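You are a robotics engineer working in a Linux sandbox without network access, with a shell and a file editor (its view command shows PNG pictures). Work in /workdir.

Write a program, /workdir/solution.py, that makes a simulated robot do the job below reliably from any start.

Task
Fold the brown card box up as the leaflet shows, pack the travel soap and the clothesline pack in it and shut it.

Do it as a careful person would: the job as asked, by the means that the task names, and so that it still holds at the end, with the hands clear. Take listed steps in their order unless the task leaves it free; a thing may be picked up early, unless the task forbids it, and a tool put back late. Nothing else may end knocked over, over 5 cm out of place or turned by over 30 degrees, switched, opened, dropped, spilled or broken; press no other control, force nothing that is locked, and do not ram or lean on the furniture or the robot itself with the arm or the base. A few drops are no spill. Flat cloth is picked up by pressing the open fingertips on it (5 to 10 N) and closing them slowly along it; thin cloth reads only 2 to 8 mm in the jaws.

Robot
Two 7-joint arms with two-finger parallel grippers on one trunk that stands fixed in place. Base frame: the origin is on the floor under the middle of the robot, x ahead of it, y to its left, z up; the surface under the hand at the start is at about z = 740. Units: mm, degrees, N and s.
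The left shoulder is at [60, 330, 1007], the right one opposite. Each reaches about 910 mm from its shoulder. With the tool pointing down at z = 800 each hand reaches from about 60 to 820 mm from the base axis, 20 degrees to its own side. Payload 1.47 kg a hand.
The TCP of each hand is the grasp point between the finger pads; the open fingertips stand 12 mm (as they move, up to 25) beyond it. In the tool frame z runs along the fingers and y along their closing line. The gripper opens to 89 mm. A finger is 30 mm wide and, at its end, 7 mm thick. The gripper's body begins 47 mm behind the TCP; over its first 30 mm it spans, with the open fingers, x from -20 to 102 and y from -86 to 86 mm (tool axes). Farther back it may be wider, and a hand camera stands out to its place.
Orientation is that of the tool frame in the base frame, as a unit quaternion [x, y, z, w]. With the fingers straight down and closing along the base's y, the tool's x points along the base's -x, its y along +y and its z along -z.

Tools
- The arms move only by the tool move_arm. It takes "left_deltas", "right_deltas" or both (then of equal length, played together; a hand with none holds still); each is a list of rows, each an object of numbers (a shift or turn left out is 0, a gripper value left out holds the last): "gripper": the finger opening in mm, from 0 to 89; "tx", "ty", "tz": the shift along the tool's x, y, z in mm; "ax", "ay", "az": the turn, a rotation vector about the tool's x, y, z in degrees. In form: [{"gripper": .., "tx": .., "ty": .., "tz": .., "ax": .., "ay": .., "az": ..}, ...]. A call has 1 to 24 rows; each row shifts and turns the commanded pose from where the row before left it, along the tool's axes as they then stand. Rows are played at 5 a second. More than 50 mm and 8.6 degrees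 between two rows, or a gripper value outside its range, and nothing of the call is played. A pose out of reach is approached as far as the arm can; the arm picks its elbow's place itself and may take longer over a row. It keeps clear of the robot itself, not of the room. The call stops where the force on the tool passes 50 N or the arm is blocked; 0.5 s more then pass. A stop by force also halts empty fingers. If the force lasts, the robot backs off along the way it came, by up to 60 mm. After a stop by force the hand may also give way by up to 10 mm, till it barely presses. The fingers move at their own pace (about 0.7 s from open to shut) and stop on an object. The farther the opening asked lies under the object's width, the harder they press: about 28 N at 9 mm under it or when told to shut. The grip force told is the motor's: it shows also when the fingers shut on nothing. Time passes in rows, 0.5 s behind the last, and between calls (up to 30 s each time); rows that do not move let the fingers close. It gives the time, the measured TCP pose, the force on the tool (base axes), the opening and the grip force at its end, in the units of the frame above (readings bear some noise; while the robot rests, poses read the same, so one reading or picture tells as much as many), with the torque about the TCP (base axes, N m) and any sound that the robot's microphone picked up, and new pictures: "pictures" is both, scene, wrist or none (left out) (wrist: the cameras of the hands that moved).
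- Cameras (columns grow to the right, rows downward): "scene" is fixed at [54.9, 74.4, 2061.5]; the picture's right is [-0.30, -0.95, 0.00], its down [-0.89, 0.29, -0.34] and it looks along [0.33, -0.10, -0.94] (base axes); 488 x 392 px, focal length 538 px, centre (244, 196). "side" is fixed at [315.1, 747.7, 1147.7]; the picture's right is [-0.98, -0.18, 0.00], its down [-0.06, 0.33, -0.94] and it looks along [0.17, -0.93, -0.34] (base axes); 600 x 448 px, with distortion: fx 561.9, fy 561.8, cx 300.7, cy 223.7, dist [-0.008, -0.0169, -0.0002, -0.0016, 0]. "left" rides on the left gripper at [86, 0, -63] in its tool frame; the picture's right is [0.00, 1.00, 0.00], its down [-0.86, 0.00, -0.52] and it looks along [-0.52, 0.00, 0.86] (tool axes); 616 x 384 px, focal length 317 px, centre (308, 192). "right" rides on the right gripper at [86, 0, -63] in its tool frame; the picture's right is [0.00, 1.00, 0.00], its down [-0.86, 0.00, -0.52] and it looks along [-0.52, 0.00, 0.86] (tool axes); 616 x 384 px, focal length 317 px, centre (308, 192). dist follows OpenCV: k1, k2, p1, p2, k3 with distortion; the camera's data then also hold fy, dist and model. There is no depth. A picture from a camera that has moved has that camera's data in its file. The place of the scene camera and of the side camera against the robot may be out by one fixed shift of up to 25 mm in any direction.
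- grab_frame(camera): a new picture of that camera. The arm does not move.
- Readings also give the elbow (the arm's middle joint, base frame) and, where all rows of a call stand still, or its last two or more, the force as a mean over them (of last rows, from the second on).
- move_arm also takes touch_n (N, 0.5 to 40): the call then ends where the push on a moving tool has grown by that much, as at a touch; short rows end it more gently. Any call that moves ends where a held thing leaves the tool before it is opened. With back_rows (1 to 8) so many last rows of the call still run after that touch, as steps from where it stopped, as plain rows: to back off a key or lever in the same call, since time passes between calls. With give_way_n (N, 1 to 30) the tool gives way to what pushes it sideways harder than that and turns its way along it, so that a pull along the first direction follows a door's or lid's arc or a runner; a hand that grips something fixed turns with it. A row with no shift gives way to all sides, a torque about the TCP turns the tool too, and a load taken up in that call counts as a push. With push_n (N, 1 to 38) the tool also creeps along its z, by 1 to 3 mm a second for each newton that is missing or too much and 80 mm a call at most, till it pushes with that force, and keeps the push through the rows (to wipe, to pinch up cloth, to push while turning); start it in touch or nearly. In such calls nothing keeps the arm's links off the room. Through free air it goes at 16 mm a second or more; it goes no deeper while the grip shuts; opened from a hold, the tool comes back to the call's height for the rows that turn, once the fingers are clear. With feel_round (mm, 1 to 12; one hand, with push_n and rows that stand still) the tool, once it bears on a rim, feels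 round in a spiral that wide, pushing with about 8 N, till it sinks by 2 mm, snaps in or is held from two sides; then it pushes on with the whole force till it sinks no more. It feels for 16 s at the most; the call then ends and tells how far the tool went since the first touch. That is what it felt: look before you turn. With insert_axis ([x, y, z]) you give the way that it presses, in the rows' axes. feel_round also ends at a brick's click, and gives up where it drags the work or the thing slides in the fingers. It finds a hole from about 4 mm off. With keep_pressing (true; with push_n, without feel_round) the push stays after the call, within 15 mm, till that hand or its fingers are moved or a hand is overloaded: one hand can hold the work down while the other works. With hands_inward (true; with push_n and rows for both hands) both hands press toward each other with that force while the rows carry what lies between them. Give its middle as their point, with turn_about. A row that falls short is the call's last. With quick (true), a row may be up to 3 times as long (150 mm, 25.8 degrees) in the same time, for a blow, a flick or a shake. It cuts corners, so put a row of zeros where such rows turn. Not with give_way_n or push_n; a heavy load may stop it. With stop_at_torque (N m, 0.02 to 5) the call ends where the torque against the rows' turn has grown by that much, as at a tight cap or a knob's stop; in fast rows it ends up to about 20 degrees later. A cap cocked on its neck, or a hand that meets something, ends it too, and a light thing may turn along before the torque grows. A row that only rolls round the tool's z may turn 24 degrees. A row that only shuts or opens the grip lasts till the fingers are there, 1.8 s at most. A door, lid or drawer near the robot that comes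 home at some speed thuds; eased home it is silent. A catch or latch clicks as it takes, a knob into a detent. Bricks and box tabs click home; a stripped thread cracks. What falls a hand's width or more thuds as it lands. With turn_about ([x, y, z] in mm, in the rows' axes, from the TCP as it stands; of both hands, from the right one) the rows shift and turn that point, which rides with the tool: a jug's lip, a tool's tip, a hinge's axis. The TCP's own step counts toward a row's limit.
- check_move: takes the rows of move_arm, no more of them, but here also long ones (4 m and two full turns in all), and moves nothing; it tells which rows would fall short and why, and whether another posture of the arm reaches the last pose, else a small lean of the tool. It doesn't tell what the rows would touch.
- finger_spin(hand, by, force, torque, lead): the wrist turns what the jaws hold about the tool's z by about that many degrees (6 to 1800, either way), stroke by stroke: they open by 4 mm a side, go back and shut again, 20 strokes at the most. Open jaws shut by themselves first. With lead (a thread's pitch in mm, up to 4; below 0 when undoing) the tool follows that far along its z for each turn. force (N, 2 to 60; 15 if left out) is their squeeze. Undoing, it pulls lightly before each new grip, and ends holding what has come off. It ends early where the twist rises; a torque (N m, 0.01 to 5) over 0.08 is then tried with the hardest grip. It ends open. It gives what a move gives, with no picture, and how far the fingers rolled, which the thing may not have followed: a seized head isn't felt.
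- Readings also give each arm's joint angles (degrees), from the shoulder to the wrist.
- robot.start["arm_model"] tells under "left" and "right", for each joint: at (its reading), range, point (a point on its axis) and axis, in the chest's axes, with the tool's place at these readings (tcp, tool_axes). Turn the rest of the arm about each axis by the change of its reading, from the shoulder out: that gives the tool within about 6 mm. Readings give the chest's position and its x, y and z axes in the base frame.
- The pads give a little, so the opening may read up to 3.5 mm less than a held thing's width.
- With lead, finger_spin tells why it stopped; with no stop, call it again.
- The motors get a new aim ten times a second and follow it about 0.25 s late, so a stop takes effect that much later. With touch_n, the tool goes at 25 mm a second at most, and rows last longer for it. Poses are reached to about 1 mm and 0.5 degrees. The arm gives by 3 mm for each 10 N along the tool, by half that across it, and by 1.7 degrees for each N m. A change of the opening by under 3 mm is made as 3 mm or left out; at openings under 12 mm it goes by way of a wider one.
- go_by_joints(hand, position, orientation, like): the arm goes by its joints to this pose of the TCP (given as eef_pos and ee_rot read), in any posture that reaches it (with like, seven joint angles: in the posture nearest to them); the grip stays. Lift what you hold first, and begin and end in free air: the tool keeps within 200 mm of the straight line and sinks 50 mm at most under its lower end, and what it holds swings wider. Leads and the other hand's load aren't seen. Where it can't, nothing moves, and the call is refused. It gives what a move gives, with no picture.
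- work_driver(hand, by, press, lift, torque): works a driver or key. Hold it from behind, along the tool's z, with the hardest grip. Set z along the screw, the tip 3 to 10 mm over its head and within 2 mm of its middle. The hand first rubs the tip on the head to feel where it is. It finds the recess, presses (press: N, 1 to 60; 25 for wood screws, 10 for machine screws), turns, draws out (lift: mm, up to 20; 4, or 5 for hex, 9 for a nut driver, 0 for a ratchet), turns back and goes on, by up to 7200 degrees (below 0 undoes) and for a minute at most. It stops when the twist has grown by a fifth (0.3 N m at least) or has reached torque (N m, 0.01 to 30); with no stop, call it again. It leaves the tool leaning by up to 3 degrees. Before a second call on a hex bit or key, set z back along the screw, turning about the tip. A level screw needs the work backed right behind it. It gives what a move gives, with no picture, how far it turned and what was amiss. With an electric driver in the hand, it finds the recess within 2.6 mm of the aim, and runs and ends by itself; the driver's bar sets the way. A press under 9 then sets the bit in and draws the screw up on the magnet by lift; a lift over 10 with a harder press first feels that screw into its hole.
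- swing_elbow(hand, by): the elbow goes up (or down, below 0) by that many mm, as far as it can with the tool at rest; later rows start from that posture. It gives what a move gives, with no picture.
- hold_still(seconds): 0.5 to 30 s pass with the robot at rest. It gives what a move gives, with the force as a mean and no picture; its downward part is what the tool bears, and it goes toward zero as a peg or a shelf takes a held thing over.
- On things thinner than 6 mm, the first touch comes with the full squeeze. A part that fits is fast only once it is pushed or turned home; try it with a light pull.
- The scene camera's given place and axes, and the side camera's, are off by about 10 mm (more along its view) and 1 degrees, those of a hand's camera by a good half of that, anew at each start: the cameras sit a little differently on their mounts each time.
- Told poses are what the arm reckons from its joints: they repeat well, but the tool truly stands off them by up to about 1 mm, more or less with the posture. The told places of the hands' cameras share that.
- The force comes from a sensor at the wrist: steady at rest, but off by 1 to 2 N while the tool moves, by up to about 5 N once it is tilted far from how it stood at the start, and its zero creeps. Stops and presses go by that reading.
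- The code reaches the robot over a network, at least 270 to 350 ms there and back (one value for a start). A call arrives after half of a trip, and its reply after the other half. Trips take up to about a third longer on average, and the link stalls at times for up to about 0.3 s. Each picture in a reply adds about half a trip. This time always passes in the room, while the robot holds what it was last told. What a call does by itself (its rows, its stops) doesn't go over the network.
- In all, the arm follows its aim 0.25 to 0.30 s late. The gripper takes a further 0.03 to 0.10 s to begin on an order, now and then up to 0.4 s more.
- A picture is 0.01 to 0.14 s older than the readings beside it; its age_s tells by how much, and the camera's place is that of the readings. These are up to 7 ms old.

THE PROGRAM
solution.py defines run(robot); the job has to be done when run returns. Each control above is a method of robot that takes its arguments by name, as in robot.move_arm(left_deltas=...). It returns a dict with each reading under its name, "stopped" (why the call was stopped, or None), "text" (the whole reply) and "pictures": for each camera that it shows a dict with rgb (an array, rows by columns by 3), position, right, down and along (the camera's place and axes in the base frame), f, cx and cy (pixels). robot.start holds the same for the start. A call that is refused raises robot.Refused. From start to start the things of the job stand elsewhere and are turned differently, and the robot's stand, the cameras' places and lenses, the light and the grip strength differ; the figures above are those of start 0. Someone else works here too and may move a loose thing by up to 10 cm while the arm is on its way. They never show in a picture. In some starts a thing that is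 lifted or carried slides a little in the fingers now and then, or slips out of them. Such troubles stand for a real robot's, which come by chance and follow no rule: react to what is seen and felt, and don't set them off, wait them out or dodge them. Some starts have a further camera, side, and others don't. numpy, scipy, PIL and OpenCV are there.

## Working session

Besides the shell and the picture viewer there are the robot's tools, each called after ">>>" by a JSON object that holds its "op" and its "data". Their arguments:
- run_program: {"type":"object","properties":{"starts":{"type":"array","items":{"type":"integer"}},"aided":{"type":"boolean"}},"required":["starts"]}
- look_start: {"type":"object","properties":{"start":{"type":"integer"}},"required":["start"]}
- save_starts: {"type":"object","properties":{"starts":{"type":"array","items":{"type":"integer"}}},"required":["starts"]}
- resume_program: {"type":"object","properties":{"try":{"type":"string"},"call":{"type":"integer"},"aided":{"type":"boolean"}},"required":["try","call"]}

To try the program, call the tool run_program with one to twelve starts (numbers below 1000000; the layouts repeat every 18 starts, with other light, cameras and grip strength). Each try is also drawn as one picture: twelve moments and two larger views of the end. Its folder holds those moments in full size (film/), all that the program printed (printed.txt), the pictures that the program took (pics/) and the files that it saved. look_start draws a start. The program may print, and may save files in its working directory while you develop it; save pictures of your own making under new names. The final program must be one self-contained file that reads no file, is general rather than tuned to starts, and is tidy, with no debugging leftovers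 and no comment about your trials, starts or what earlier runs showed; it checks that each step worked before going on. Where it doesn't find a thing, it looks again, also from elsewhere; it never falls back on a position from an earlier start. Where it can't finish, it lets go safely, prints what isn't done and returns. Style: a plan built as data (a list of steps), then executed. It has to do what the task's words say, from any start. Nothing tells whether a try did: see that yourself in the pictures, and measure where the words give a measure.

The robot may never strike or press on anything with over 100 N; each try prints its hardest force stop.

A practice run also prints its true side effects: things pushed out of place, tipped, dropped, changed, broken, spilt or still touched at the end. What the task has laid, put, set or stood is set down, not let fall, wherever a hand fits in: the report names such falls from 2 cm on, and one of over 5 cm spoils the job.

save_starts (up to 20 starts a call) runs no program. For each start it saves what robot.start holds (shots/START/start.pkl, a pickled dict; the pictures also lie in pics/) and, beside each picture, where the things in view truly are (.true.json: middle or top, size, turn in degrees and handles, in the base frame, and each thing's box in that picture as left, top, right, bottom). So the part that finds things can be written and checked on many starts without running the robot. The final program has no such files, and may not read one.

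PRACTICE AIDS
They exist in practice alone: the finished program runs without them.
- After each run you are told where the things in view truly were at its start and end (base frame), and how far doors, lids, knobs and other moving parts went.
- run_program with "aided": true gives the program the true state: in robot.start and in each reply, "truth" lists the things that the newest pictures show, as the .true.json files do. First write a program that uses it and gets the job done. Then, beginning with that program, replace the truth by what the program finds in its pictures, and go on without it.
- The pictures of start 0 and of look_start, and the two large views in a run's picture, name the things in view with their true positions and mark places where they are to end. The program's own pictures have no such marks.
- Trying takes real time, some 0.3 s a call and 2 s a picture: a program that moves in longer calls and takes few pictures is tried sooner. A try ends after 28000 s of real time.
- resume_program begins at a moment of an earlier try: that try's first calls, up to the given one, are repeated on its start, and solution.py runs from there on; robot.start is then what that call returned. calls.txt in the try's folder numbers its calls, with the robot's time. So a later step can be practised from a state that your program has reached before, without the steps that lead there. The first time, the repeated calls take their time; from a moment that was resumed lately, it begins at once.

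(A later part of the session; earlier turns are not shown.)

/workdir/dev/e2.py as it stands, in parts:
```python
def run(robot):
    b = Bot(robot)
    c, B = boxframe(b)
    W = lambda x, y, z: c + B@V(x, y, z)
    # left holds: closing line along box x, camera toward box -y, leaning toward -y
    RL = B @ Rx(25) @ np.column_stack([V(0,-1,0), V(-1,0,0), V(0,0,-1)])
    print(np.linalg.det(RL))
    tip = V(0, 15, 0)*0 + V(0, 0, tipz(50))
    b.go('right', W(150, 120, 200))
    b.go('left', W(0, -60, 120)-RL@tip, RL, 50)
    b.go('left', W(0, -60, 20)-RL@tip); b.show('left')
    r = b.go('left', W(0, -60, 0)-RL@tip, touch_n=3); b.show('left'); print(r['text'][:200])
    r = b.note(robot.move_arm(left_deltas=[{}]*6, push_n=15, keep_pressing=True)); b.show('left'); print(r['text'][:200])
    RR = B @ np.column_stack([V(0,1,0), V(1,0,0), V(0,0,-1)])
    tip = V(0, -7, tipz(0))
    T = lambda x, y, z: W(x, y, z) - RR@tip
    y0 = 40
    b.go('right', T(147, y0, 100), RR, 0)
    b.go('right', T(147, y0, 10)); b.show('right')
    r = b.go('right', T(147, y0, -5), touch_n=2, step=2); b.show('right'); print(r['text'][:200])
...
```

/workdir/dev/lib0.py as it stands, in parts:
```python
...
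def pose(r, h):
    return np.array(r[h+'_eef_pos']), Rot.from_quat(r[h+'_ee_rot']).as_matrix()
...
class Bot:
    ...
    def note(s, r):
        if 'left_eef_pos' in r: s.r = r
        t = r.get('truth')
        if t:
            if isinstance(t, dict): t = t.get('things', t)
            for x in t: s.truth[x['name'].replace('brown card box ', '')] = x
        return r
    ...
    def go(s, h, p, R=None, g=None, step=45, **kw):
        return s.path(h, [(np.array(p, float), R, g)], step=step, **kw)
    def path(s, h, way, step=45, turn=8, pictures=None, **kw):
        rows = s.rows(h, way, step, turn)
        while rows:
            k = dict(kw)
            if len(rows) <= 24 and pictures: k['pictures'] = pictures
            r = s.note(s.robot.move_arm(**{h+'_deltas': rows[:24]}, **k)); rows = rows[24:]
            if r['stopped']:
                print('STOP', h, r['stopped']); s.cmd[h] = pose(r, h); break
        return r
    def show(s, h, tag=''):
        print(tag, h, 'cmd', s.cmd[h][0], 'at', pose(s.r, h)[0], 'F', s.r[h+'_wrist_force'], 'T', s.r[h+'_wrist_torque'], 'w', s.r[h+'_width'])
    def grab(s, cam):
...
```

```bash
cd /workdir; cut -c1-260 runs/005_start1/printed.txt | head -40; cat runs/005_start1/calls.txt | head -12
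```

```text
1.0
 left cmd [478.7 -94.1 780.6] at [471.8 -49.7 865.2] F [0.4, -0.1, -0.4] T [0.0, 0.05, -0.02] w 49.9
 left cmd [478.7 -94.1 760.6] at [470.  -48.8 845.6] F [0.6, 0.1, -0.8] T [-0.06, 0.07, -0.03] w 49.9
time_s: 10.0
left_eef_pos: [470.0, -48.8, 845.6]
left_ee_rot: [0.619, 0.763, -0.139, 0.12]
left_wrist_force: [0.6, 0.1, -0.8]
left_wrist_torque: [-0.06, 0.07, -0.03]
left_width: 49.9
left_grasp_force:
 left cmd [478.7 -94.1 760.6] at [469.9 -62.5 811.9] F [0.4, -0.3, -0.1] T [0.04, 0.05, -0.02] w 49.9
time_s: 12.1
left_eef_pos: [469.9, -62.5, 811.9]
left_ee_rot: [0.619, 0.763, -0.139, 0.12]
left_wrist_force: [0.4, -0.3, -0.1]
left_mean force: [0.64, -0.15, -0.33]
left_still pressing with: 15
left_w
 right cmd [ 310.9 -181.2  774.4] at [ 312.8 -181.4  772.9] F [0.3, -0.1, -0.3] T [0.02, 0.04, 0.0] w 0.0
STOP right stopped in row 7 (right hand): the force on the tool changed by as much as was asked; the commanded pose now lies on the row's line, as far along as the tool got
 right cmd [ 313.9 -181.6  764.5] at [ 313.9 -181.6  764.5] F [-0.1, 0.3, 0.5] T [-0.02, 0.0, 0.01] w 0.0
time_s: 19.0
left_eef_pos: [470.1, -67.5, 797.8]
left_ee_rot: [0.619, 0.763, -0.139, 0.12]
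left_wrist_force: [0.7, 0.3, -0.6]
left_still pressing with: 15
left_wrist_torque: [-0.08, 0.08, -0.04]
left_
tip at [144.   40.    0.1]
 right cmd [ 310.9 -181.2  765.4] at [ 311.3 -181.7  765.5] F [-0.1, -0.5, -0.1] T [0.08, -0.01, 0.0] w 0.0
tip at [146.6  40.5   1.1]
STOP right stopped in row 11 (right hand): the force on the tool changed by as much as was asked; the commanded pose now lies on the row's line, as far along as the tool got
 right cmd [ 320.9 -182.8  765.2] at [ 320.9 -182.8  765.2] F [0.2, -0.3, -0.2] T [0.05, 0.03, 0.0] w 0.0
tip at [136.9  40.2   0.8]
 right cmd [ 321.  -182.6  768.3] at [ 320.6 -182.2  767.8] F [0.1, -0.3, -0.1] T [0.05, 0.02, 0.0] w 0.0
3 {'right side': -0.0, 'right back ear': 0.0} {'name': 'brown card box', 'centre': [472.0, -164.0, 742.0], 'size': [163.0, 173.0, 3.0], 'yaw': 172.0, 'tilt': 0, 'foot_top_z': [740.0, 743.0]}
 right cmd [ 321.2 -182.6  771.1] at [ 320.5 -182.2  771.7] F [0.0, 0.0, 0.1] T [0.01, 0.0, 0.0] w 0.0
6 {'right side': -0.0, 'right back ear': 0.0} {'name': 'brown card box', 'centre': [472.0, -164.0, 742.0], 'size': [163.0, 173.0, 3.0], 'yaw': 172.0, 'tilt': 0, 'foot_top_z': [740.0, 743.0]}
 right cmd [ 321.8 -182.7  775. ] at [ 322.  -182.4  775. ] F [-0.1, -0.1, -0.1] T [0.02, -0.01, -0.01] w 0.0
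10 {'right side': -0.0, 'right back ear': 0.0} {'name': 'brown card box', 'centre': [472.0, -164.0, 742.0], 'size': [163.0, 173.0, 3.0], 'yaw': 172.0, 'tilt': 0, 'foot_top_z': [740.0, 743.0]}
1 1.7 s move_arm
2 7.1 s move_arm
3 8.3 s move_arm
4 10.0 s move_arm
5 12.1 s move_arm
6 15.2 s move_arm
7 16.7 s move_arm
8 19.0 s move_arm
9 20.1 s move_arm
10 23.2 s move_arm
11 24.5 s move_arm
12 25.8 s move_arm
```

View /workdir/runs/005_start1/film.png

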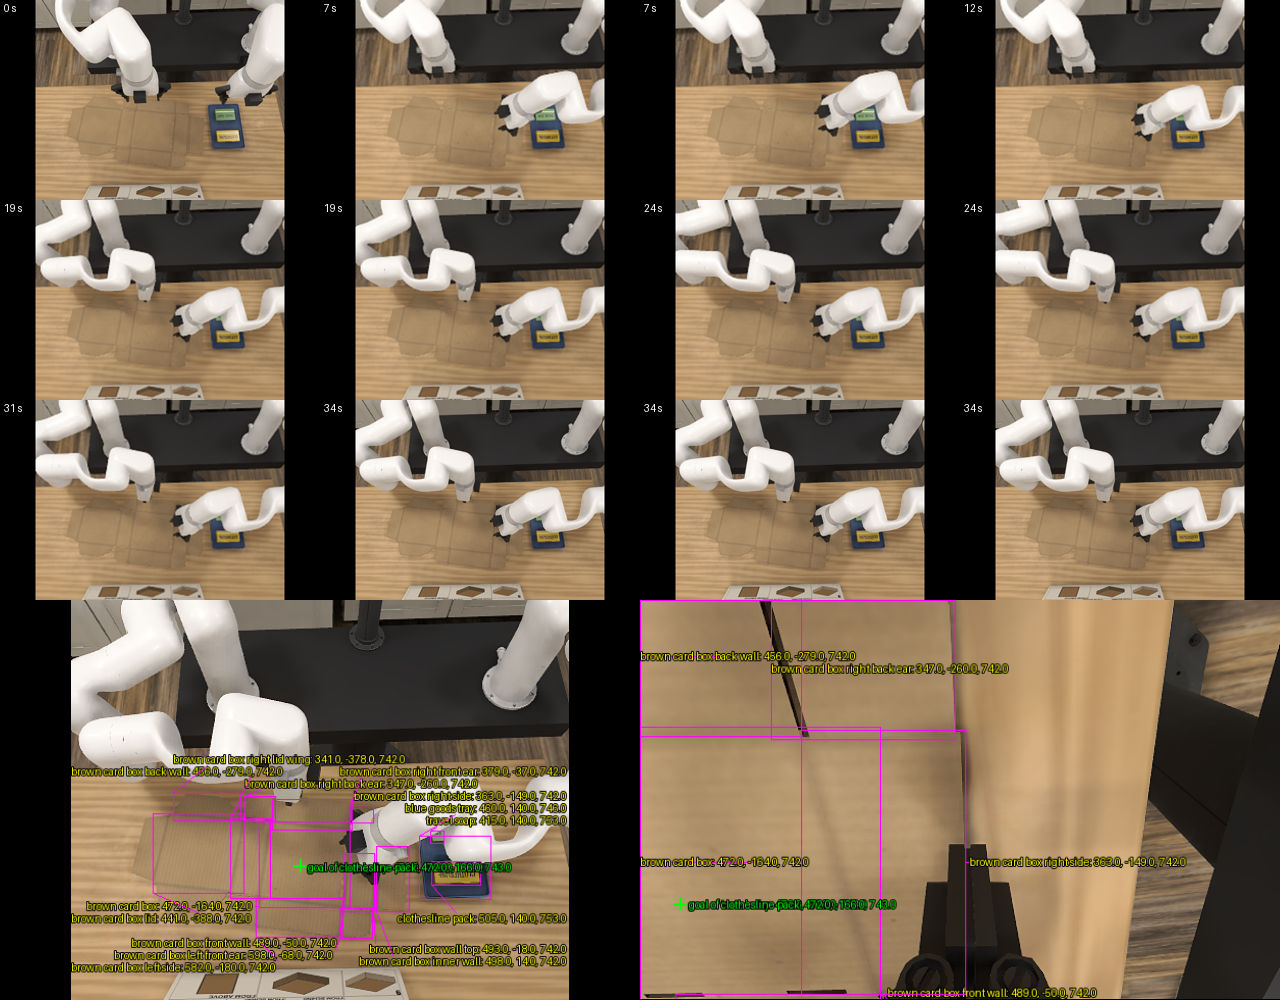

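```bash
cd /workdir; python3 - <<'EOF'
s=open('dev/lib0.py').read()
s=s.replace("""        t = r.get('truth')
""","""        for ln in r['text'].split('\\n'):
            if not any(ln.startswith(k) for k in ('time_s', 'left_', 'right_', 'chest', 'taken', 'pictures', 'right joints', 'left joints')): print('   >>', ln)
        t = r.get('truth')
""")
s=s.replace("""                print('STOP', h, r['stopped']); s.cmd[h] = pose(r, h); break
""","""                s.cmd[h] = pose(r, h); break
        if np.linalg.norm(pose(r, h)[0]-s.cmd[h][0]) > 8:
            print('SHORT', h, s.cmd[h][0], pose(r, h)[0], r[h+'_joint angles']); s.cmd[h] = pose(r, h)
""")
open('dev/lib0.py','w').write(s)
s=open('dev/e2.py').read()
s=s.replace("b.go('right', W(150, 120, 200))","b.go('right', W(150, 200, 200))")
open('dev/e2.py','w').write(s)
EOF
cat dev/lib0.py dev/e2.py > solution.py; sed -i "s/; print(r\['text'\]\[:200\])//" solution.py dev/e2.py
```

```text
(no output)
```

>>> {"op": "run_program", "data": {"starts": [1], "aided": true}}

```text
start 1: the program ran to its end; ended at 39 s after 20 calls; force stops 0; side effects: kit box is still touched; kit box front is still touched; picture: runs/006_start1/film.png
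truly, at the start (base frame, mm): brown card box middle [469.0, -163.0, 741.0], turned 172.0 degrees; travel soap middle [415.0, 140.0, 753.0], turned -90.0 degrees; brown card box inside top [468.0, -165.0, 743.0], turned 172.0 degrees; clothesline pack middle [505.0, 140.0, 753.0], turned -90.0 degrees; brown card box right side middle [359.0, -148.0, 741.0], turned to -0.0 degrees (shut 90.0, open 0.0); brown card box back wall middle [453.0, -278.0, 741.0], turned to -0.0 degrees (shut 90.0, open 0.0); blue goods tray middle [460.0, 140.0, 746.0], turned -90.0 degrees; brown card box right back ear middle [344.0, -260.0, 741.0], turned to 0.0 degrees (shut 90.0, open 0.0); brown card box inner wall middle [493.0, 15.0, 741.0], turned to -0.0 degrees (shut 90.0, open 0.0); brown card box front wall middle [484.0, -48.0, 741.0], turned to -0.0 degrees (shut 90.0, open 0.0); brown card box left side middle [578.0, -178.0, 741.0], turned to -0.0 degrees (shut 90.0, open 0.0); brown card box right front ear middle [375.0, -36.0, 741.0], turned to -0.0 degrees (shut 90.0, open 0.0); brown card box wall top middle [489.0, -16.0, 741.0], turned to -0.0 degrees (shut 90.0, open 0.0); brown card box left back ear middle [563.0, -290.0, 741.0], turned to 0.0 degrees (shut 90.0, open 0.0); brown card box lid middle [438.0, -387.0, 741.0], turned to 0.0 degrees (shut 90.0, open 0.0); brown card box left front ear middle [594.0, -67.0, 741.0], turned to -0.0 degrees (shut 90.0, open 0.0)
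truly, at the end (base frame, mm): brown card box middle [468.0, -167.0, 741.0], turned 172.0 degrees; travel soap middle [415.0, 140.0, 753.0], turned -90.0 degrees; brown card box inside top [467.0, -168.0, 743.0], turned 172.0 degrees; clothesline pack middle [505.0, 140.0, 753.0], turned -90.0 degrees; brown card box front wall middle [484.0, -52.0, 742.0], turned to 0.0 degrees (shut 90.0, open 0.0); brown card box right side middle [358.0, -151.0, 741.0], turned to -0.0 degrees (shut 90.0, open 0.0); brown card box wall top middle [488.0, -20.0, 742.0], turned to -0.0 degrees (shut 90.0, open 0.0); brown card box right back ear middle [342.0, -263.0, 742.0], turned to 0.0 degrees (shut 90.0, open 0.0); brown card box inner wall middle [493.0, 12.0, 742.0], turned to -0.0 degrees (shut 90.0, open 0.0); brown card box left front ear middle [593.0, -71.0, 742.0], turned to 0.0 degrees (shut 90.0, open 0.0); brown card box right front ear middle [374.0, -40.0, 742.0], turned to 0.0 degrees (shut 90.0, open 0.0); brown card box left side middle [577.0, -182.0, 742.0], turned to 0.0 degrees (shut 90.0, open 0.0); brown card box back wall middle [451.0, -281.0, 741.0], turned to -0.0 degrees (shut 90.0, open 0.0); brown card box right lid wing middle [337.0, -380.0, 742.0], turned to 0.0 degrees (shut 90.0, open 0.0); brown card box left back ear middle [561.0, -294.0, 742.0], turned to -0.0 degrees (shut 90.0, open 0.0); blue goods tray middle [460.0, 140.0, 746.0], turned -90.0 degrees
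truly, parts that move: brown card box right side turns from 90 (shut) to 0 (open) degrees: -0 at the start, -0 to -0 on the way, -0 at the end; brown card box back wall turns from 90 (shut) to 0 (open) degrees: -0 at the start, -0 to -0 on the way, -0 at the end; brown card box right back ear turns from 90 (shut) to 0 (open) degrees: 0 at the start, 0 to 0 on the way, 0 at the end; brown card box inner wall turns from 90 (shut) to 0 (open) degrees: -0 at the start, -0 to -0 on the way, -0 at the end; brown card box front wall turns from 90 (shut) to 0 (open) degrees: -0 at the start, -0 to -0 on the way, 0 at the end; brown card box left side turns from 90 (shut) to 0 (open) degrees: -0 at the start, -0 to -0 on the way, 0 at the end; brown card box right front ear turns from 90 (shut) to 0 (open) degrees: -0 at the start, -0 to -0 on the way, 0 at the end; brown card box wall top turns from 90 (shut) to 0 (open) degrees: -0 at the start, -0 to -0 on the way, -0 at the end
7 (right hand): the force on the tool changed by as much as was asked; the commanded pose now lies on the row's line, as far along as the tool got
 right cmd [ 313.6 -180.   764.5] at [ 313.6 -180.   764.5] F [-0.1, -0.2, 0.4] T [0.06, 0.0, 0.01] w 0.0
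tip at [144.5  38.5   0.1]
 right cmd [ 310.9 -181.2  765.4] at [ 311.2 -180.8  765.6] F [-0.3, -0.1, 0.0] T [0.03, -0.03, 0.0] w 0.0
tip at [146.8  39.6   1.2]
   >> stopped in row 10 (right hand): the force on the tool changed by as much as was asked; the commanded pose now lies on the row's line, as far along as the tool got
 right cmd [ 318.8 -181.8  766.8] at [ 318.8 -181.8  766.8] F [-0.1, 1.0, 2.1] T [0.09, -0.01, 0.01] w 0.0
tip at [139.1  39.5   2.4]
 right cmd [ 318.8 -182.3  768.4] at [ 318.6 -183.2  767.3] F [-0.2, -0.9, 1.2] T [0.04, 0.02, 0.0] w 0.0
3 {'right side': -0.0, 'right back ear': 0.0} {'name': 'brown card box', 'centre': [468.0, -167.0, 741.0], 'size': [163.0, 173.0, 3.0], 'yaw': 172.0, 'tilt': 0, 'foot_top_z': [740.0, 743.0]}
 right cmd [ 319.  -182.3  771.4] at [ 318.3 -182.6  769.9] F [0.1, -0.4, 0.0] T [0.06, 0.02, 0.0] w 0.0
6 {'right side': -0.0, 'right back ear': 0.0} {'name': 'brown card box', 'centre': [468.0, -167.0, 741.0], 'size': [163.0, 173.0, 3.0], 'yaw': 172.0, 'tilt': 0, 'foot_top_z': [740.0, 743.0]}
 right cmd [ 319.6 -182.4  775.4] at [ 319.  -182.8  773.2] F [-0.3, 0.0, -0.1] T [0.0, -0.04, 0.0] w 0.0
10 {'right side': -0.0, 'right back ear': 0.0} {'name': 'brown card box', 'centre': [468.0, -167.0, 741.0], 'size': [163.0, 173.0, 3.0], 'yaw': 172.0, 'tilt': 0, 'foot_top_z': [740.0, 743.0]}
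 right cmd [ 320.7 -182.5  780.3] at [ 320.3 -183.2  778.8] F [0.2, 0.0, 0.1] T [0.02, 0.03, 0.0] w 0.0
15 {'right side': -0.0, 'right back ear': 0.0} {'name': 'brown card box', 'centre': [468.0, -167.0, 741.0], 'size': [163.0, 173.0, 3.0], 'yaw': 172.0, 'tilt': 0, 'foot_top_z': [740.0, 743.0]}
 right cmd [ 322.2 -182.8  785.1] at [ 321.5 -182.8  783.5] F [-0.1, -0.4, -0.3] T [0.05, -0.01, 0.0] w 0.0
20 {'right side': -0.0, 'right back ear': 0.0} {'name': 'brown card box', 'centre': [468.0, -167.0, 741.0], 'size': [163.0, 173.0, 3.0], 'yaw': 172.0, 'tilt': 0, 'foot_top_z': [740.0, 743.0]}
 right cmd [ 326.4 -183.3  794.2] at [ 325.9 -184.   792.3] F [0.0, 0.0, 0.0] T [0.01, 0.01, 0.0] w 0.0
30 {'right side': -0.0, 'right back ear': 0.0} {'name': 'brown card box', 'centre': [468.0, -167.0, 741.0], 'size': [163.0, 173.0, 3.0], 'yaw': 172.0, 'tilt': 0, 'foot_top_z': [740.0, 743.0]}
```

```bash
cd /workdir; cut -c1-300 runs/006_start1/printed.txt | head -14; cat runs/006_start1/calls.txt | head -8
```

```text
1.0
   >> left hand out of reach, approached as far as the arm can: row 11 (row 11: joint 7 at its end (1 is at the shoulder); short by 10.0 mm and 4.0 degrees)
SHORT left [478.7 -94.1 880.6] [473.  -54.9 910.4] [155.3, -98.8, -68.5, 109.6, -89.6, 92.2, -175.2]
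   >> left hand out of reach, approached as far as the arm can: row 2 (row 2: joint 7 at its end (1 is at the shoulder); short by 33.0 mm and 0.0 degrees)
SHORT left [478.7 -94.1 780.6] [475.7 -63.7 876.8] [153.7, -95.1, -76.2, 109.8, -88.2, 83.8, -175.2]
 left cmd [475.7 -63.7 876.8] at [475.7 -63.7 876.8] F [0.5, -0.1, -0.4] T [-0.01, 0.06, -0.02] w 49.9
   >> stopped in row 3 (left hand): the force on the tool changed by as much as was asked; the commanded pose now lies on the row's line, as far along as the tool got
 left cmd [478.7 -90.7 771.8] at [478.7 -90.7 771.8] F [-0.2, -0.1, 0.4] T [-0.05, -0.03, 0.01] w 49.9
 left cmd [478.7 -90.7 771.8] at [483.2 -94.3 768.5] F [2.6, 5.4, 12.3] T [0.16, -0.17, 0.04] w 51.2
 right cmd [ 310.9 -181.2  774.4] at [ 313.1 -181.7  772.8] F [-0.1, -0.5, -0.2] T [0.09, 0.0, 0.0] w 0.0
   >> stopped in row 7 (right hand): the force on the tool changed by as much as was asked; the commanded pose now lies on the row's line, as far along as the tool got
 right cmd [ 313.6 -180.   764.5] at [ 313.6 -180.   764.5] F [-0.1, -0.2, 0.4] T [0.06, 0.0, 0.01] w 0.0
tip at [144.5  38.5   0.1]
 right cmd [ 310.9 -181.2  765.4] at [ 311.2 -180.8  765.6] F [-0.3, -0.1, 0.0] T [0.03, -0.03, 0.0] w 0.0
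1 1.9 s move_arm
2 7.2 s move_arm
3 8.4 s move_arm
4 14.1 s move_arm
5 16.6 s move_arm
6 19.7 s move_arm
7 21.3 s move_arm
8 23.6 s move_arm
```

```bash
cd /workdir; cat > dev/lib1.py <<'EOF'
import numpy as np, cv2, pickle
from scipy.spatial.transform import Rotation as Rot
np.set_printoptions(precision=1, suppress=True, linewidth=200)
def V(*a): return np.array(a, float)
def unit(v): return v/np.linalg.norm(v)
def rot(axis, deg): return Rot.from_rotvec(unit(np.array(axis, float))*deg, degrees=True).as_matrix()
def Rx(a): return rot((1, 0, 0), a)
def Ry(a): return rot((0, 1, 0), a)
def Rz(a): return rot((0, 0, 1), a)
def rvec(R): return Rot.from_matrix(R).as_rotvec(degrees=True)
def rmat(v): return Rot.from_rotvec(v, degrees=True).as_matrix()
def sind(a): return np.sin(np.radians(a))
def cosd(a): return np.cos(np.radians(a))
DOWN = np.diag([-1., 1., -1.])
CAM = V(86., 0, -63)
HANDS = ('left', 'right')
def tipz(w): return np.sqrt(55**2-(w/2-9)**2)-29.9
def tool(z, x):
    z = unit(np.array(z, float)); x = np.array(x, float); x = unit(x-z*(x@z))
    return np.column_stack([x, np.cross(z, x), z])
def pose(r, h):
    return np.array(r[h+'_eef_pos']), Rot.from_quat(r[h+'_ee_rot']).as_matrix()
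def look(at, pitch, dist, yaw):
    R = Rz(yaw) @ Ry(-(58.8-pitch)) @ DOWN
    a = R @ np.array([-.518, 0, .855])
    return at - a*dist - R @ CAM, R
class Kin:
    def __init__(s, start, h):
        m = start['arm_model'][h]; c = np.array(start['chest position']); A = np.array(start['chest axes']).T
        s.q0 = np.array(m['at']); s.lim = np.array(m['range'])
        s.pt = np.array(m['point'])@A.T+c; s.ax = np.array(m['axis'])@A.T
        s.ax /= np.linalg.norm(s.ax, axis=1)[:, None]
        s.p0 = A@np.array(m['tcp'])+c; s.R0 = Rot.from_matrix(A@np.array(m['tool_axes']).T).as_matrix()
        s.side = 1 if h == 'left' else -1
    def fk(s, q):
        Rs = Rot.from_rotvec(s.ax*(q-s.q0)[:, None], degrees=True).as_matrix()
        R = np.eye(3); t = np.zeros(3); pts = []; axs = []
        for i in range(7):
            pts.append(R@s.pt[i]+t); axs.append(R@s.ax[i])
            t = t+R@(s.pt[i]-Rs[i]@s.pt[i]); R = R@Rs[i]
        return R@s.p0+t, R@s.R0, np.array(pts), np.array(axs)
    def ik(s, p, R, q, iters=60, pull=0.0):
        q = np.array(q, float)
        for k in range(iters):
            p1, R1, pts, axs = s.fk(q)
            e = np.r_[(p-p1)/300, np.radians(rvec(R@R1.T))]
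            if np.abs(e).max() < 1e-3 and (not pull or k > 25): break
            J = np.vstack([np.cross(axs, p1-pts).T/300, axs.T])
            Ji = J.T@np.linalg.inv(J@J.T+1e-3*np.eye(6))
            d = Ji@e
            if pull: d += (np.eye(7)-Ji@J)@(-pull*np.radians(q)*V(0, 0, 1, 0, .3, 0, 0))
            q += np.degrees(d*min(1, .4/max(np.abs(d).max(), 1e-9)))
        return q
def swing_twist(R0, R1):
    n = np.cross(R0[:, 2], R1[:, 2]); a = np.degrees(np.arctan2(np.linalg.norm(n), R0[:, 2]@R1[:, 2]))
    sw = unit(n)*a if a > 1e-6 else np.zeros(3)
    M = (rmat(sw)@R0).T@R1
    return sw, np.degrees(np.arctan2(M[1, 0], M[0, 0]))
class Bot:
    def __init__(s, robot):
        s.robot = robot; s.r = robot.start; s.truth = {}
        s.note(s.r)
        s.cmd = {h: pose(s.r, h) for h in HANDS}
        if 'arm_model' in s.r: s.kin = {h: Kin(s.r, h) for h in HANDS}
        else: s.kin = {h: Kin(MODEL, h) for h in HANDS}
    def note(s, r):
        if 'left_eef_pos' in r: s.r = r
        for ln in r['text'].split('\n'):
            if not any(ln.startswith(k) for k in ('time_s', 'left_', 'right_', 'chest', 'taken', 'pictures', 'right joints', 'left joints')):
                print('   >>', 'touch' if 'as much as was asked' in ln else ln[:220])
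        t = r.get('truth')
        if t:
            if isinstance(t, dict): t = t.get('things', t)
            for x in t: s.truth[x['name'].replace('brown card box ', '')] = x
        return r
    def q(s, h): return np.array(s.r[h+'_joint angles'])
    def rows(s, h, way, step=45, turn=8):
        p0, R0 = s.cmd[h]; out = []
        for w in way:
            p1, R1 = w[0], (R0 if w[1] is None else w[1])
            sw, tw = swing_twist(R0, R1)
            if abs(tw) > 15 and len(way) == 1:
                k = s.kin[h]; q = s.q(h)
                for f in np.linspace(0, 1, 9)[1:]:
                    q = k.ik(p0+f*(p1-p0), rmat(sw*f)@R0@Rz(tw*f), q, pull=.3 if f == 1 else 0)
                if abs(q[6]) > 180: tw += np.sign(q[6])*360*k.side
            n = max(1, int(np.ceil(max(np.linalg.norm(p1-p0)/step, np.hypot(np.linalg.norm(sw), tw)/turn))))
            R = R0
            for i in range(1, n+1):
                Rn = rmat(sw*i/n)@R0@Rz(tw*i/n)
                t = R.T @ (p1-p0)/n; rv = rvec(R.T@Rn)
                o = dict(tx=t[0], ty=t[1], tz=t[2], ax=rv[0], ay=rv[1], az=rv[2])
                if len(w) > 2 and w[2] is not None: o['gripper'] = w[2]
                out.append({k: float(v) for k, v in o.items()})
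                R = Rn
            p0, R0 = p1, R1
        s.cmd[h] = (p0, R0)
        return out
    def go(s, h, p, R=None, g=None, step=45, **kw):
        return s.path(h, [(np.array(p, float), R, g)], step=step, **kw)
    def path(s, h, way, step=45, turn=8, pictures=None, **kw):
        rows = s.rows(h, way, step, turn)
        while rows:
            k = dict(kw)
            if len(rows) <= 24 and pictures: k['pictures'] = pictures
            r = s.note(s.robot.move_arm(**{h+'_deltas': rows[:24]}, **k)); rows = rows[24:]
            if r['stopped']:
                s.cmd[h] = pose(r, h); break
            if 'out of reach' in r['text']:
                print('SHORT', h, s.cmd[h][0], pose(r, h)[0], r[h+'_joint angles']); s.cmd[h] = pose(r, h); break
        return r
    def grip(s, h, g, n=1):
        return s.note(s.robot.move_arm(**{h+'_deltas': [{'gripper': float(g)}]*n}))
    def grab(s, cam):
        r = s.robot.grab_frame(camera=cam); s.note(r); return r
def ang(b, *names):
    return {n: b.truth[n]['now'] for n in names if n in b.truth}
def boxframe(b):
    box = b.truth['brown card box']; c = V(*box['centre']); c[2] = 740
    return c, Rz(box['yaw'])
def boxs(b):
    x = b.truth['brown card box']; return (x['centre'], x['yaw'], x['tilt'])
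EOF
python3 - <<'EOF'
import pickle
d=pickle.load(open('shots/1/start.pkl','rb'))
open('dev/lib1.py','a').write('MODEL = '+repr({k:d[k] for k in ('arm_model','chest position','chest axes')})+'\n')
EOF
cat > dev/e3.py <<'EOF'
def run(robot):
    b = Bot(robot)
    c, B = boxframe(b)
    W = lambda x, y, z: c + B@V(x, y, z)
    def show(h, tip, tag=''):
        p, R = pose(b.r, h)
        print(tag, h, 'cmd', B.T@(b.cmd[h][0]+b.cmd[h][1]@tip-c), 'at', B.T@(p+R@tip-c), 'F', B.T@V(*b.r[h+'_wrist_force']), 'w', b.r[h+'_width'], ang(b, 'right side'), boxs(b))
    RL = B @ tool((0, sind(25), -cosd(25)), (0, -1, 0))
    tip = V(0, 0, tipz(60))
    b.go('right', W(150, 200, 200))
    b.go('left', W(0, -70, 150)-RL@tip, RL, 60); print(b.q('left'))
    b.go('left', W(0, -70, 20)-RL@tip); print(b.q('left'))
    b.go('left', W(0, -70, 0)-RL@tip, touch_n=3, step=2); show('left', tip)
    b.go('left', b.cmd['left'][0]-V(0, 0, 5), step=2); show('left', tip)
    y0 = 50
    for name, R, g, tip in (
        ('pad5', tool((-sind(5), 0, -cosd(5)), (0, 1, 0)), 89, V(0, 44.5, tipz(89))),
        ('pad20', tool((-sind(20), 0, -cosd(20)), (0, 1, 0)), 89, V(0, 44.5, tipz(89))),
        ('pad40', tool((-sind(40), 0, -cosd(40)), (0, 1, 0)), 89, V(0, 44.5, tipz(89))),
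        ):
        RR = B@R
        T = lambda x, y, z: W(x, y, z) - RR@tip
        print('=====', name)
        b.go('right', T(150, y0, 100), RR, g); print(b.q('right'))
        b.go('right', T(150, y0, 12)); b.grab('right'); show('right', tip)
        b.go('right', T(150, y0, -5), touch_n=2, step=1); show('right', tip)
        z0 = (B.T@(pose(b.r, 'right')[0]+RR@tip-c))[2]
        b.go('right', T(145, y0, z0), step=1); show('right', tip)
        b.go('right', T(130, y0, z0), touch_n=5, step=1); show('right', tip)
        q = B.T@(pose(b.r, 'right')[0]+RR@tip-c)
        b.go('right', T(q[0]-1, y0, z0), step=1); show('right', tip)
        for th in (2, 4, 6, 10, 15):
            t = np.radians(th); L = q[0]-81.5-1
            b.go('right', T(81.5+L*np.cos(t), y0, z0+L*np.sin(t)), step=2); show('right', tip, th)
        b.grab('right')
        b.go('right', T(160, y0, 15)); show('right', tip, 'off')
        b.go('right', T(160, y0, 100))
EOF
cat dev/lib1.py dev/e3.py > solution.py
```

```text
(no output)
```

>>> {"op": "run_program", "data": {"starts": [1], "aided": true}}

```text
start 1: the program ran to its end; ended at 133 s after 59 calls; force stops 0; side effects: kit box is still touched; picture: runs/007_start1/film.png
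truly, at the start (base frame, mm): brown card box middle [469.0, -163.0, 741.0], turned 172.0 degrees; travel soap middle [415.0, 140.0, 753.0], turned -90.0 degrees; brown card box inside top [468.0, -165.0, 743.0], turned 172.0 degrees; clothesline pack middle [505.0, 140.0, 753.0], turned -90.0 degrees; brown card box right side middle [359.0, -148.0, 741.0], turned to -0.0 degrees (shut 90.0, open 0.0); brown card box back wall middle [453.0, -278.0, 741.0], turned to -0.0 degrees (shut 90.0, open 0.0); blue goods tray middle [460.0, 140.0, 746.0], turned -90.0 degrees; brown card box right back ear middle [344.0, -260.0, 741.0], turned to 0.0 degrees (shut 90.0, open 0.0); brown card box inner wall middle [493.0, 15.0, 741.0], turned to -0.0 degrees (shut 90.0, open 0.0); brown card box front wall middle [484.0, -48.0, 741.0], turned to -0.0 degrees (shut 90.0, open 0.0); brown card box left side middle [578.0, -178.0, 741.0], turned to -0.0 degrees (shut 90.0, open 0.0); brown card box right front ear middle [375.0, -36.0, 741.0], turned to -0.0 degrees (shut 90.0, open 0.0); brown card box wall top middle [489.0, -16.0, 741.0], turned to -0.0 degrees (shut 90.0, open 0.0); brown card box left back ear middle [563.0, -290.0, 741.0], turned to 0.0 degrees (shut 90.0, open 0.0); brown card box lid middle [438.0, -387.0, 741.0], turned to 0.0 degrees (shut 90.0, open 0.0); brown card box left front ear middle [594.0, -67.0, 741.0], turned to -0.0 degrees (shut 90.0, open 0.0)
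truly, at the end (base frame, mm): brown card box middle [470.0, -163.0, 742.0], turned 173.0 degrees; travel soap middle [415.0, 140.0, 753.0], turned -90.0 degrees; brown card box inside top [470.0, -164.0, 743.0], turned 173.0 degrees; clothesline pack middle [505.0, 140.0, 753.0], turned -90.0 degrees; brown card box front wall middle [485.0, -48.0, 742.0], turned to 0.0 degrees (shut 90.0, open 0.0); brown card box wall top middle [489.0, -16.0, 742.0], turned to -0.0 degrees (shut 90.0, open 0.0); brown card box inner wall middle [493.0, 16.0, 742.0], turned to -0.0 degrees (shut 90.0, open 0.0); brown card box left front ear middle [594.0, -65.0, 742.0], turned to 0.0 degrees (shut 90.0, open 0.0); brown card box right front ear middle [375.0, -37.0, 742.0], turned to 0.0 degrees (shut 90.0, open 0.0); brown card box left side middle [580.0, -177.0, 741.0], turned to -0.0 degrees (shut 90.0, open 0.0); brown card box right side middle [360.0, -148.0, 742.0], turned to 0.1 degrees (shut 90.0, open 0.0); brown card box back wall middle [455.0, -278.0, 741.0], turned to -0.0 degrees (shut 90.0, open 0.0); brown card box left back ear middle [565.0, -289.0, 741.0], turned to -0.0 degrees (shut 90.0, open 0.0); brown card box right back ear middle [346.0, -260.0, 742.0], turned to -0.0 degrees (shut 90.0, open 0.0); blue goods tray middle [460.0, 140.0, 746.0], turned -90.0 degrees; brown card box right lid wing middle [341.0, -378.0, 742.0], turned to 0.0 degrees (shut 90.0, open 0.0)
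truly, parts that move: brown card box right side turns from 90 (shut) to 0 (open) degrees: -0 at the start, -0 to 0.1 on the way, 0.1 at the end; brown card box back wall turns from 90 (shut) to 0 (open) degrees: -0 at the start, -0 to -0 on the way, -0 at the end; brown card box right back ear turns from 90 (shut) to 0 (open) degrees: 0 at the start, 0 to 0 on the way, -0 at the end; brown card box inner wall turns from 90 (shut) to 0 (open) degrees: -0 at the start, -0 to -0 on the way, -0 at the end; brown card box front wall turns from 90 (shut) to 0 (open) degrees: -0 at the start, -0 to -0 on the way, 0 at the end; brown card box left side turns from 90 (shut) to 0 (open) degrees: -0 at the start, -0 to -0 on the way, -0 at the end; brown card box right front ear turns from 90 (shut) to 0 (open) degrees: -0 at the start, -0 to -0 on the way, 0 at the end; brown card box wall top turns from 90 (shut) to 0 (open) degrees: -0 at the start, -0 to -0 on the way, -0 at the end
173.0, 0)
4 right cmd [144.5  50.    6.3] at [144.8  50.4   6.4] F [-0.1  0.8  0.1] w 88.8 {'right side': 0.1} ([470.0, -163.0, 742.0], 173.0, 0)
6 right cmd [144.3  50.    8.5] at [144.5  50.4   8.8] F [-0.6  1.2  0.1] w 88.8 {'right side': 0.1} ([470.0, -163.0, 742.0], 173.0, 0)
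10 right cmd [143.7  50.   12.9] at [144.4  50.4  12.8] F [-0.2  1.1  0. ] w 88.8 {'right side': 0.1} ([470.0, -163.0, 742.0], 173.0, 0)
15 right cmd [142.5  50.   18.3] at [142.6  50.7  18.6] F [-0.4  1.2  0.2] w 88.8 {'right side': 0.1} ([470.0, -163.0, 742.0], 173.0, 0)
off right cmd [159.9  50.   14.9] at [160.1  50.   14.7] F [-0.   0.9  0.2] w 88.8 {'right side': 0.1} ([470.0, -163.0, 742.0], 173.0, 0)
===== pad40
[ 13.7 -46.1  27.5 180.  -33.8  16.1 167.3]
   >> right hand out of reach, approached as far as the arm can: row 1 (row 1: the arm would meet the robot's body; short by 44.0 mm and 0.0 degrees)
SHORT right [ 339.6 -195.3  789.9] [ 339.4 -195.7  878.6] [13.8, -46.0, 27.3, 179.9, -33.7, 16.2, 167.1]
 right cmd [150.   50.4 100.7] at [150.   50.4 100.7] F [-0.7  1.9  0.8] w 88.8 {'right side': 0.1} ([470.0, -163.0, 742.0], 173.0, 0)
 right cmd [149.9  50.   -5.1] at [149.7  50.2  86.7] F [-0.7  1.9  0.7] w 88.8 {'right side': 0.1} ([470.0, -163.0, 742.0], 173.0, 0)
 right cmd [144.9  50.   86.7] at [141.8  51.1 177.2] F [-0.7  1.8  0.7] w 88.8 {'right side': 0.1} ([470.0, -163.0, 742.0], 173.0, 0)
 right cmd [129.9  50.   86.7] at [127.   50.5 177.1] F [-0.7  2.   0.5] w 88.8 {'right side': 0.1} ([470.0, -163.0, 742.0], 173.0, 0)
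 right cmd [126.   50.   86.7] at [122.9  50.5 176.9] F [-0.8  2.1  0.5] w 88.8 {'right side': 0.1} ([470.0, -163.0, 742.0], 173.0, 0)
2 right cmd [125.9  50.   88.2] at [123.1  50.3 179.2] F [-0.7  1.8  0.8] w 88.8 {'right side': 0.1} ([470.0, -163.0, 742.0], 173.0, 0)
4 right cmd [125.9  50.   89.8] at [123.1  50.5 179.8] F [-0.8  2.   0.8] w 88.8 {'right side': 0.1} ([470.0, -163.0, 742.0], 173.0, 0)
6 right cmd [125.7  50.   91.3] at [122.8  50.6 181.3] F [-0.8  1.8  0.6] w 88.8 {'right side': 0.1} ([470.0, -163.0, 742.0], 173.0, 0)
10 right cmd [125.3  50.   94.4] at [121.8  50.3 184.7] F [-1.   2.   0.7] w 88.8 {'right side': 0.1} ([470.0, -163.0, 742.0], 173.0, 0)
15 right cmd [124.4  50.   98.2] at [121.5  50.4 188.7] F [-0.9  1.8  0.6] w 88.8 {'right side': 0.1} ([470.0, -163.0, 742.0], 173.0, 0)
off right cmd [159.9  50.   14.9] at [156.4  50.7 104.7] F [-1.   1.9  0.6] w 88.8 {'right side': 0.1} ([470.0, -163.0, 742.0], 173.0, 0)
```

```bash
cd /workdir; cut -c1-200 runs/007_start1/printed.txt | head -34; ls runs/007_start1/pics; python3 -c "
import cv2,glob,numpy as np
fs=sorted(glob.glob('runs/007_start1/pics/*right.png'))[1:5]
ims=[cv2.imread(f) for f in fs]
cv2.imwrite('view/a.png',np.vstack([np.hstack(ims[:2]),np.hstack(ims[2:4])]))"
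```

```text
[ 36.8  18.4   2.  108.2  30.4  44.4 100.1]
[ 34.8  32.1   6.1 110.5  38.5  29.6  88.9]
   >> touch
 left cmd [ -0.9 -70.    9.6] at [ -0.9 -70.    9.6] F [-0.8 -0.6  0. ] w 60.0 {'right side': 0.0} ([469.0, -163.0, 742.0], 172.0, 0)
 left cmd [ -0.9 -70.    4.6] at [ -1.3 -69.6   9.1] F [ 1.8 -2.4  8. ] w 60.8 {'right side': 0.0} ([469.0, -163.0, 742.0], 172.0, 0)
===== pad5
[  3.7 -22.5  23.3 158.8   9.5  38.2 116.5]
 right cmd [150.  50.  12.] at [148.8  49.9  12.5] F [-0.2  0.8  0.2] w 88.8 {'right side': 0.0} ([468.0, -163.0, 742.0], 172.0, 0)
   >> touch
 right cmd [149.   49.7   0.7] at [149.   49.7   0.7] F [-0.1  0.8  0.6] w 88.8 {'right side': 0.0} ([468.0, -163.0, 742.0], 172.0, 0)
 right cmd [145.   50.1   0.7] at [145.8  50.2   0.5] F [-0.4  0.6  0.3] w 88.8 {'right side': 0.0} ([468.0, -163.0, 742.0], 172.0, 0)
   >> touch
 right cmd [139.6  50.4   0.4] at [139.6  50.4   0.4] F [-0.1  0.5  0. ] w 88.8 {'right side': -0.0} ([469.0, -163.0, 742.0], 173.0, 0)
 right cmd [138.6  50.2   0.8] at [139.   50.3   0.5] F [0.2 0.5 0.3] w 88.8 {'right side': -0.0} ([469.0, -163.0, 742.0], 173.0, 0)
2 right cmd [138.5  50.2   2.8] at [138.9  50.4   2.9] F [-0.2  0.5  0.1] w 88.8 {'right side': 0.1} ([470.0, -163.0, 742.0], 173.0, 0)
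4 right cmd [138.4  50.2   4.8] at [139.   50.5   4.9] F [-0.2  0.7  0.3] w 88.8 {'right side': 0.1} ([470.0, -163.0, 742.0], 173.0, 0)
6 right cmd [138.3  50.2   6.8] at [138.7  50.5   6.9] F [-0.5  0.4 -0.1] w 88.8 {'right side': 0.1} ([470.0, -163.0, 742.0], 173.0, 0)
10 right cmd [137.7  50.2  10.7] at [137.6  50.4  10.4] F [-0.2  0.4  0.1] w 88.8 {'right side': 0.1} ([470.0, -163.0, 742.0], 173.0, 0)
15 right cmd [136.6  50.2  15.6] at [136.7  50.3  15.3] F [-0.1  0.7  0.2] w 88.8 {'right side': 0.1} ([470.0, -163.0, 742.0], 173.0, 0)
off right cmd [160.1  50.2  15.2] at [160.7  50.6  15.5] F [0.  0.5 0.2] w 88.8 {'right side': 0.1} ([470.0, -163.0, 742.0], 173.0, 0)
===== pad20
[  4.6 -35.5  31.7 169.8  10.5  26.1 122.9]
 right cmd [150.  50.  12.] at [150.2  50.2  11.5] F [-0.1  1.4  0.4] w 88.8 {'right side': 0.1} ([470.0, -163.0, 742.0], 173.0, 0)
   >> touch
 right cmd [149.6  49.9   1.9] at [149.6  49.9   1.9] F [-0.6  0.7  0.8] w 88.8 {'right side': 0.1} ([470.0, -163.0, 742.0], 173.0, 0)
 right cmd [144.9  50.1   1.9] at [145.7  49.9   1.5] F [1.1 0.6 4.7] w 89.3 {'right side': 0.1} ([470.0, -163.0, 742.0], 173.0, 0)
   >> touch
 right cmd [145.6  49.7   1.6] at [145.6  49.7   1.6] F [-0.5  1.1  1.6] w 88.8 {'right side': 0.1} ([470.0, -163.0, 742.0], 173.0, 0)
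 right cmd [144.6  50.    1.9] at [144.7  50.4   2.5] F [-0.3  1.3  0.2] w 88.8 {'right side': 0.1} ([470.0, -163.0, 742.0], 173.0, 0)
2 right cmd [144.6  50.    4.1] at [144.8  50.5   4. ] F [-0.3  1.4  0.2] w 88.8 {'right side': 0.1} ([470.0, -163.0, 742.0], 173.0, 0)
4 right cmd [144.5  50.    6.3] at [144.8  50.4   6.4] F [-0.1  0.8  0.1] w 88.8 {'right side': 0.1} ([470.0, -163.0, 742.0], 173.0, 0)
6 right cmd [144.3  50.    8.5] at [144.5  50.4   8.8] F [-0.6  1.2  0.1] w 88.8 {'right side': 0.1} ([470.0, -163.0, 742.0], 173.0, 0)
10 right cmd [143.7  50.   12.9] at [144.4  50.4  12.8] F [-0.2  1.1  0. ] w 88.8 {'right side': 0.1} ([470.0, -163.0, 742.0], 173.0, 0)
15 right cmd [142.5  50.   18.3] at [142.6  50.7  18.6] F [-0.4  1.2  0.2] w 88.8 {'right side': 0.1} ([470.0, -163.0, 742.0], 173.0, 0)
000_left.json
000_left.png
000_right.json
000_right.png
000_scene.json
000_scene.png
000_side.json
000_side.png
013_right.json
013_right.png
026_right.json
026_right.png
032_right.json
032_right.png
044_right.json
044_right.png
050_right.json
050_right.png
076_right.json
076_right.png
```

View /workdir/view/a.png

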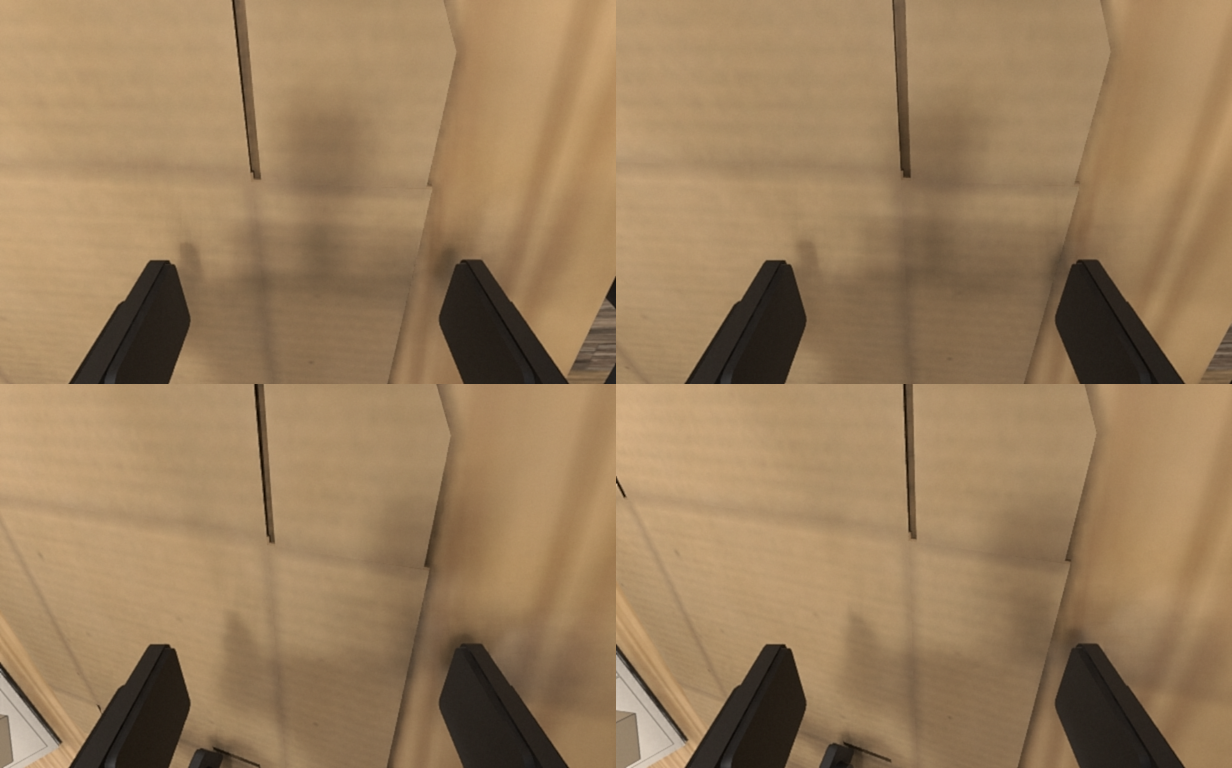

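```bash
cd /workdir; cat >> dev/lib1.py <<'EOF'
class Ex(Bot):
    def frame(s):
        s.c, s.B = boxframe(s)
    def W(s, x, y, z): return s.c + s.B@V(x, y, z)
    def at(s, h, tip):
        p, R = pose(s.r, h); return s.B.T@(p+R@tip-s.c)
    def show(s, h, tip, tag='', names=()):
        print(tag, h[0], 'cmd', s.B.T@(s.cmd[h][0]+s.cmd[h][1]@tip-s.c), 'at', s.at(h, tip), 'F', s.B.T@V(*s.r[h+'_wrist_force']), 'w', s.r[h+'_width'], list(ang(s, *names).values()), *boxs(s))
    def to(s, h, p, tip, R=None, g=None, **kw):
        RR = s.cmd[h][1] if R is None else s.B@R
        return s.go(h, s.W(*p)-RR@tip, RR, g, **kw)
    def thru(s, h, pts, tip, **kw):
        way = []
        for w in pts:
            RR = s.cmd[h][1] if len(w) < 2 or w[1] is None else s.B@w[1]
            way.append((s.W(*w[0])-RR@tip, RR, w[2] if len(w) > 2 else None))
        return s.path(h, way, **kw)
EOF
cat > dev/e4.py <<'EOF'
def run(robot):
    b = Ex(robot); b.frame()
    N = ('right side', 'right back ear', 'right front ear')
    tl = V(12, 0, tipz(70))
    b.go('right', b.W(150, 200, 250))
    b.to('left', (-5, -50, 150), tl, tool((0, sind(20), -cosd(20)), (0, -1, 0)), 70)
    b.to('left', (-5, -50, 15), tl)
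    b.to('left', (-5, -50, -5), tl, touch_n=3, step=2); b.show('left', tl)
    z = b.at('left', tl)[2]
    for dz in (3, 6, 9):
        b.to('left', (-5, -50, z-dz), tl, step=2); b.show('left', tl)
    y0 = 40
    tip = V(0, 44.5, tipz(89))
    b.to('right', (150, y0, 100), tip, tool((-sind(5), 0, -cosd(5)), (0, 1, 0)), 89)
    b.to('right', (148, y0, 12), tip); b.grab('right')
    b.to('right', (148, y0, -5), tip, touch_n=2, step=1); b.show('right', tip)
    z0 = b.at('right', tip)[2]+.3
    b.to('right', (143, y0, z0), tip, step=1); b.show('right', tip)
    b.to('right', (130, y0, z0), tip, touch_n=4, step=.5); b.show('right', tip)
    x0 = b.at('right', tip)[0]
    for d in (.5, 1, 1.5, 2):
        b.to('right', (x0-d, y0, z0), tip, step=.5); b.show('right', tip, d, N)
    L = x0-2-81.5
    for th in (2, 4, 6, 10, 15, 20, 30):
        b.to('right', (81.5+L*cosd(th), y0, z0+L*sind(th)), tip, step=2); b.show('right', tip, th, N)
    b.grab('right')
    b.to('right', (150, y0, 30), tip); b.show('right', tip, 'off', N)
EOF
cat dev/lib1.py dev/e4.py > solution.py
```

```text
(no output)
```

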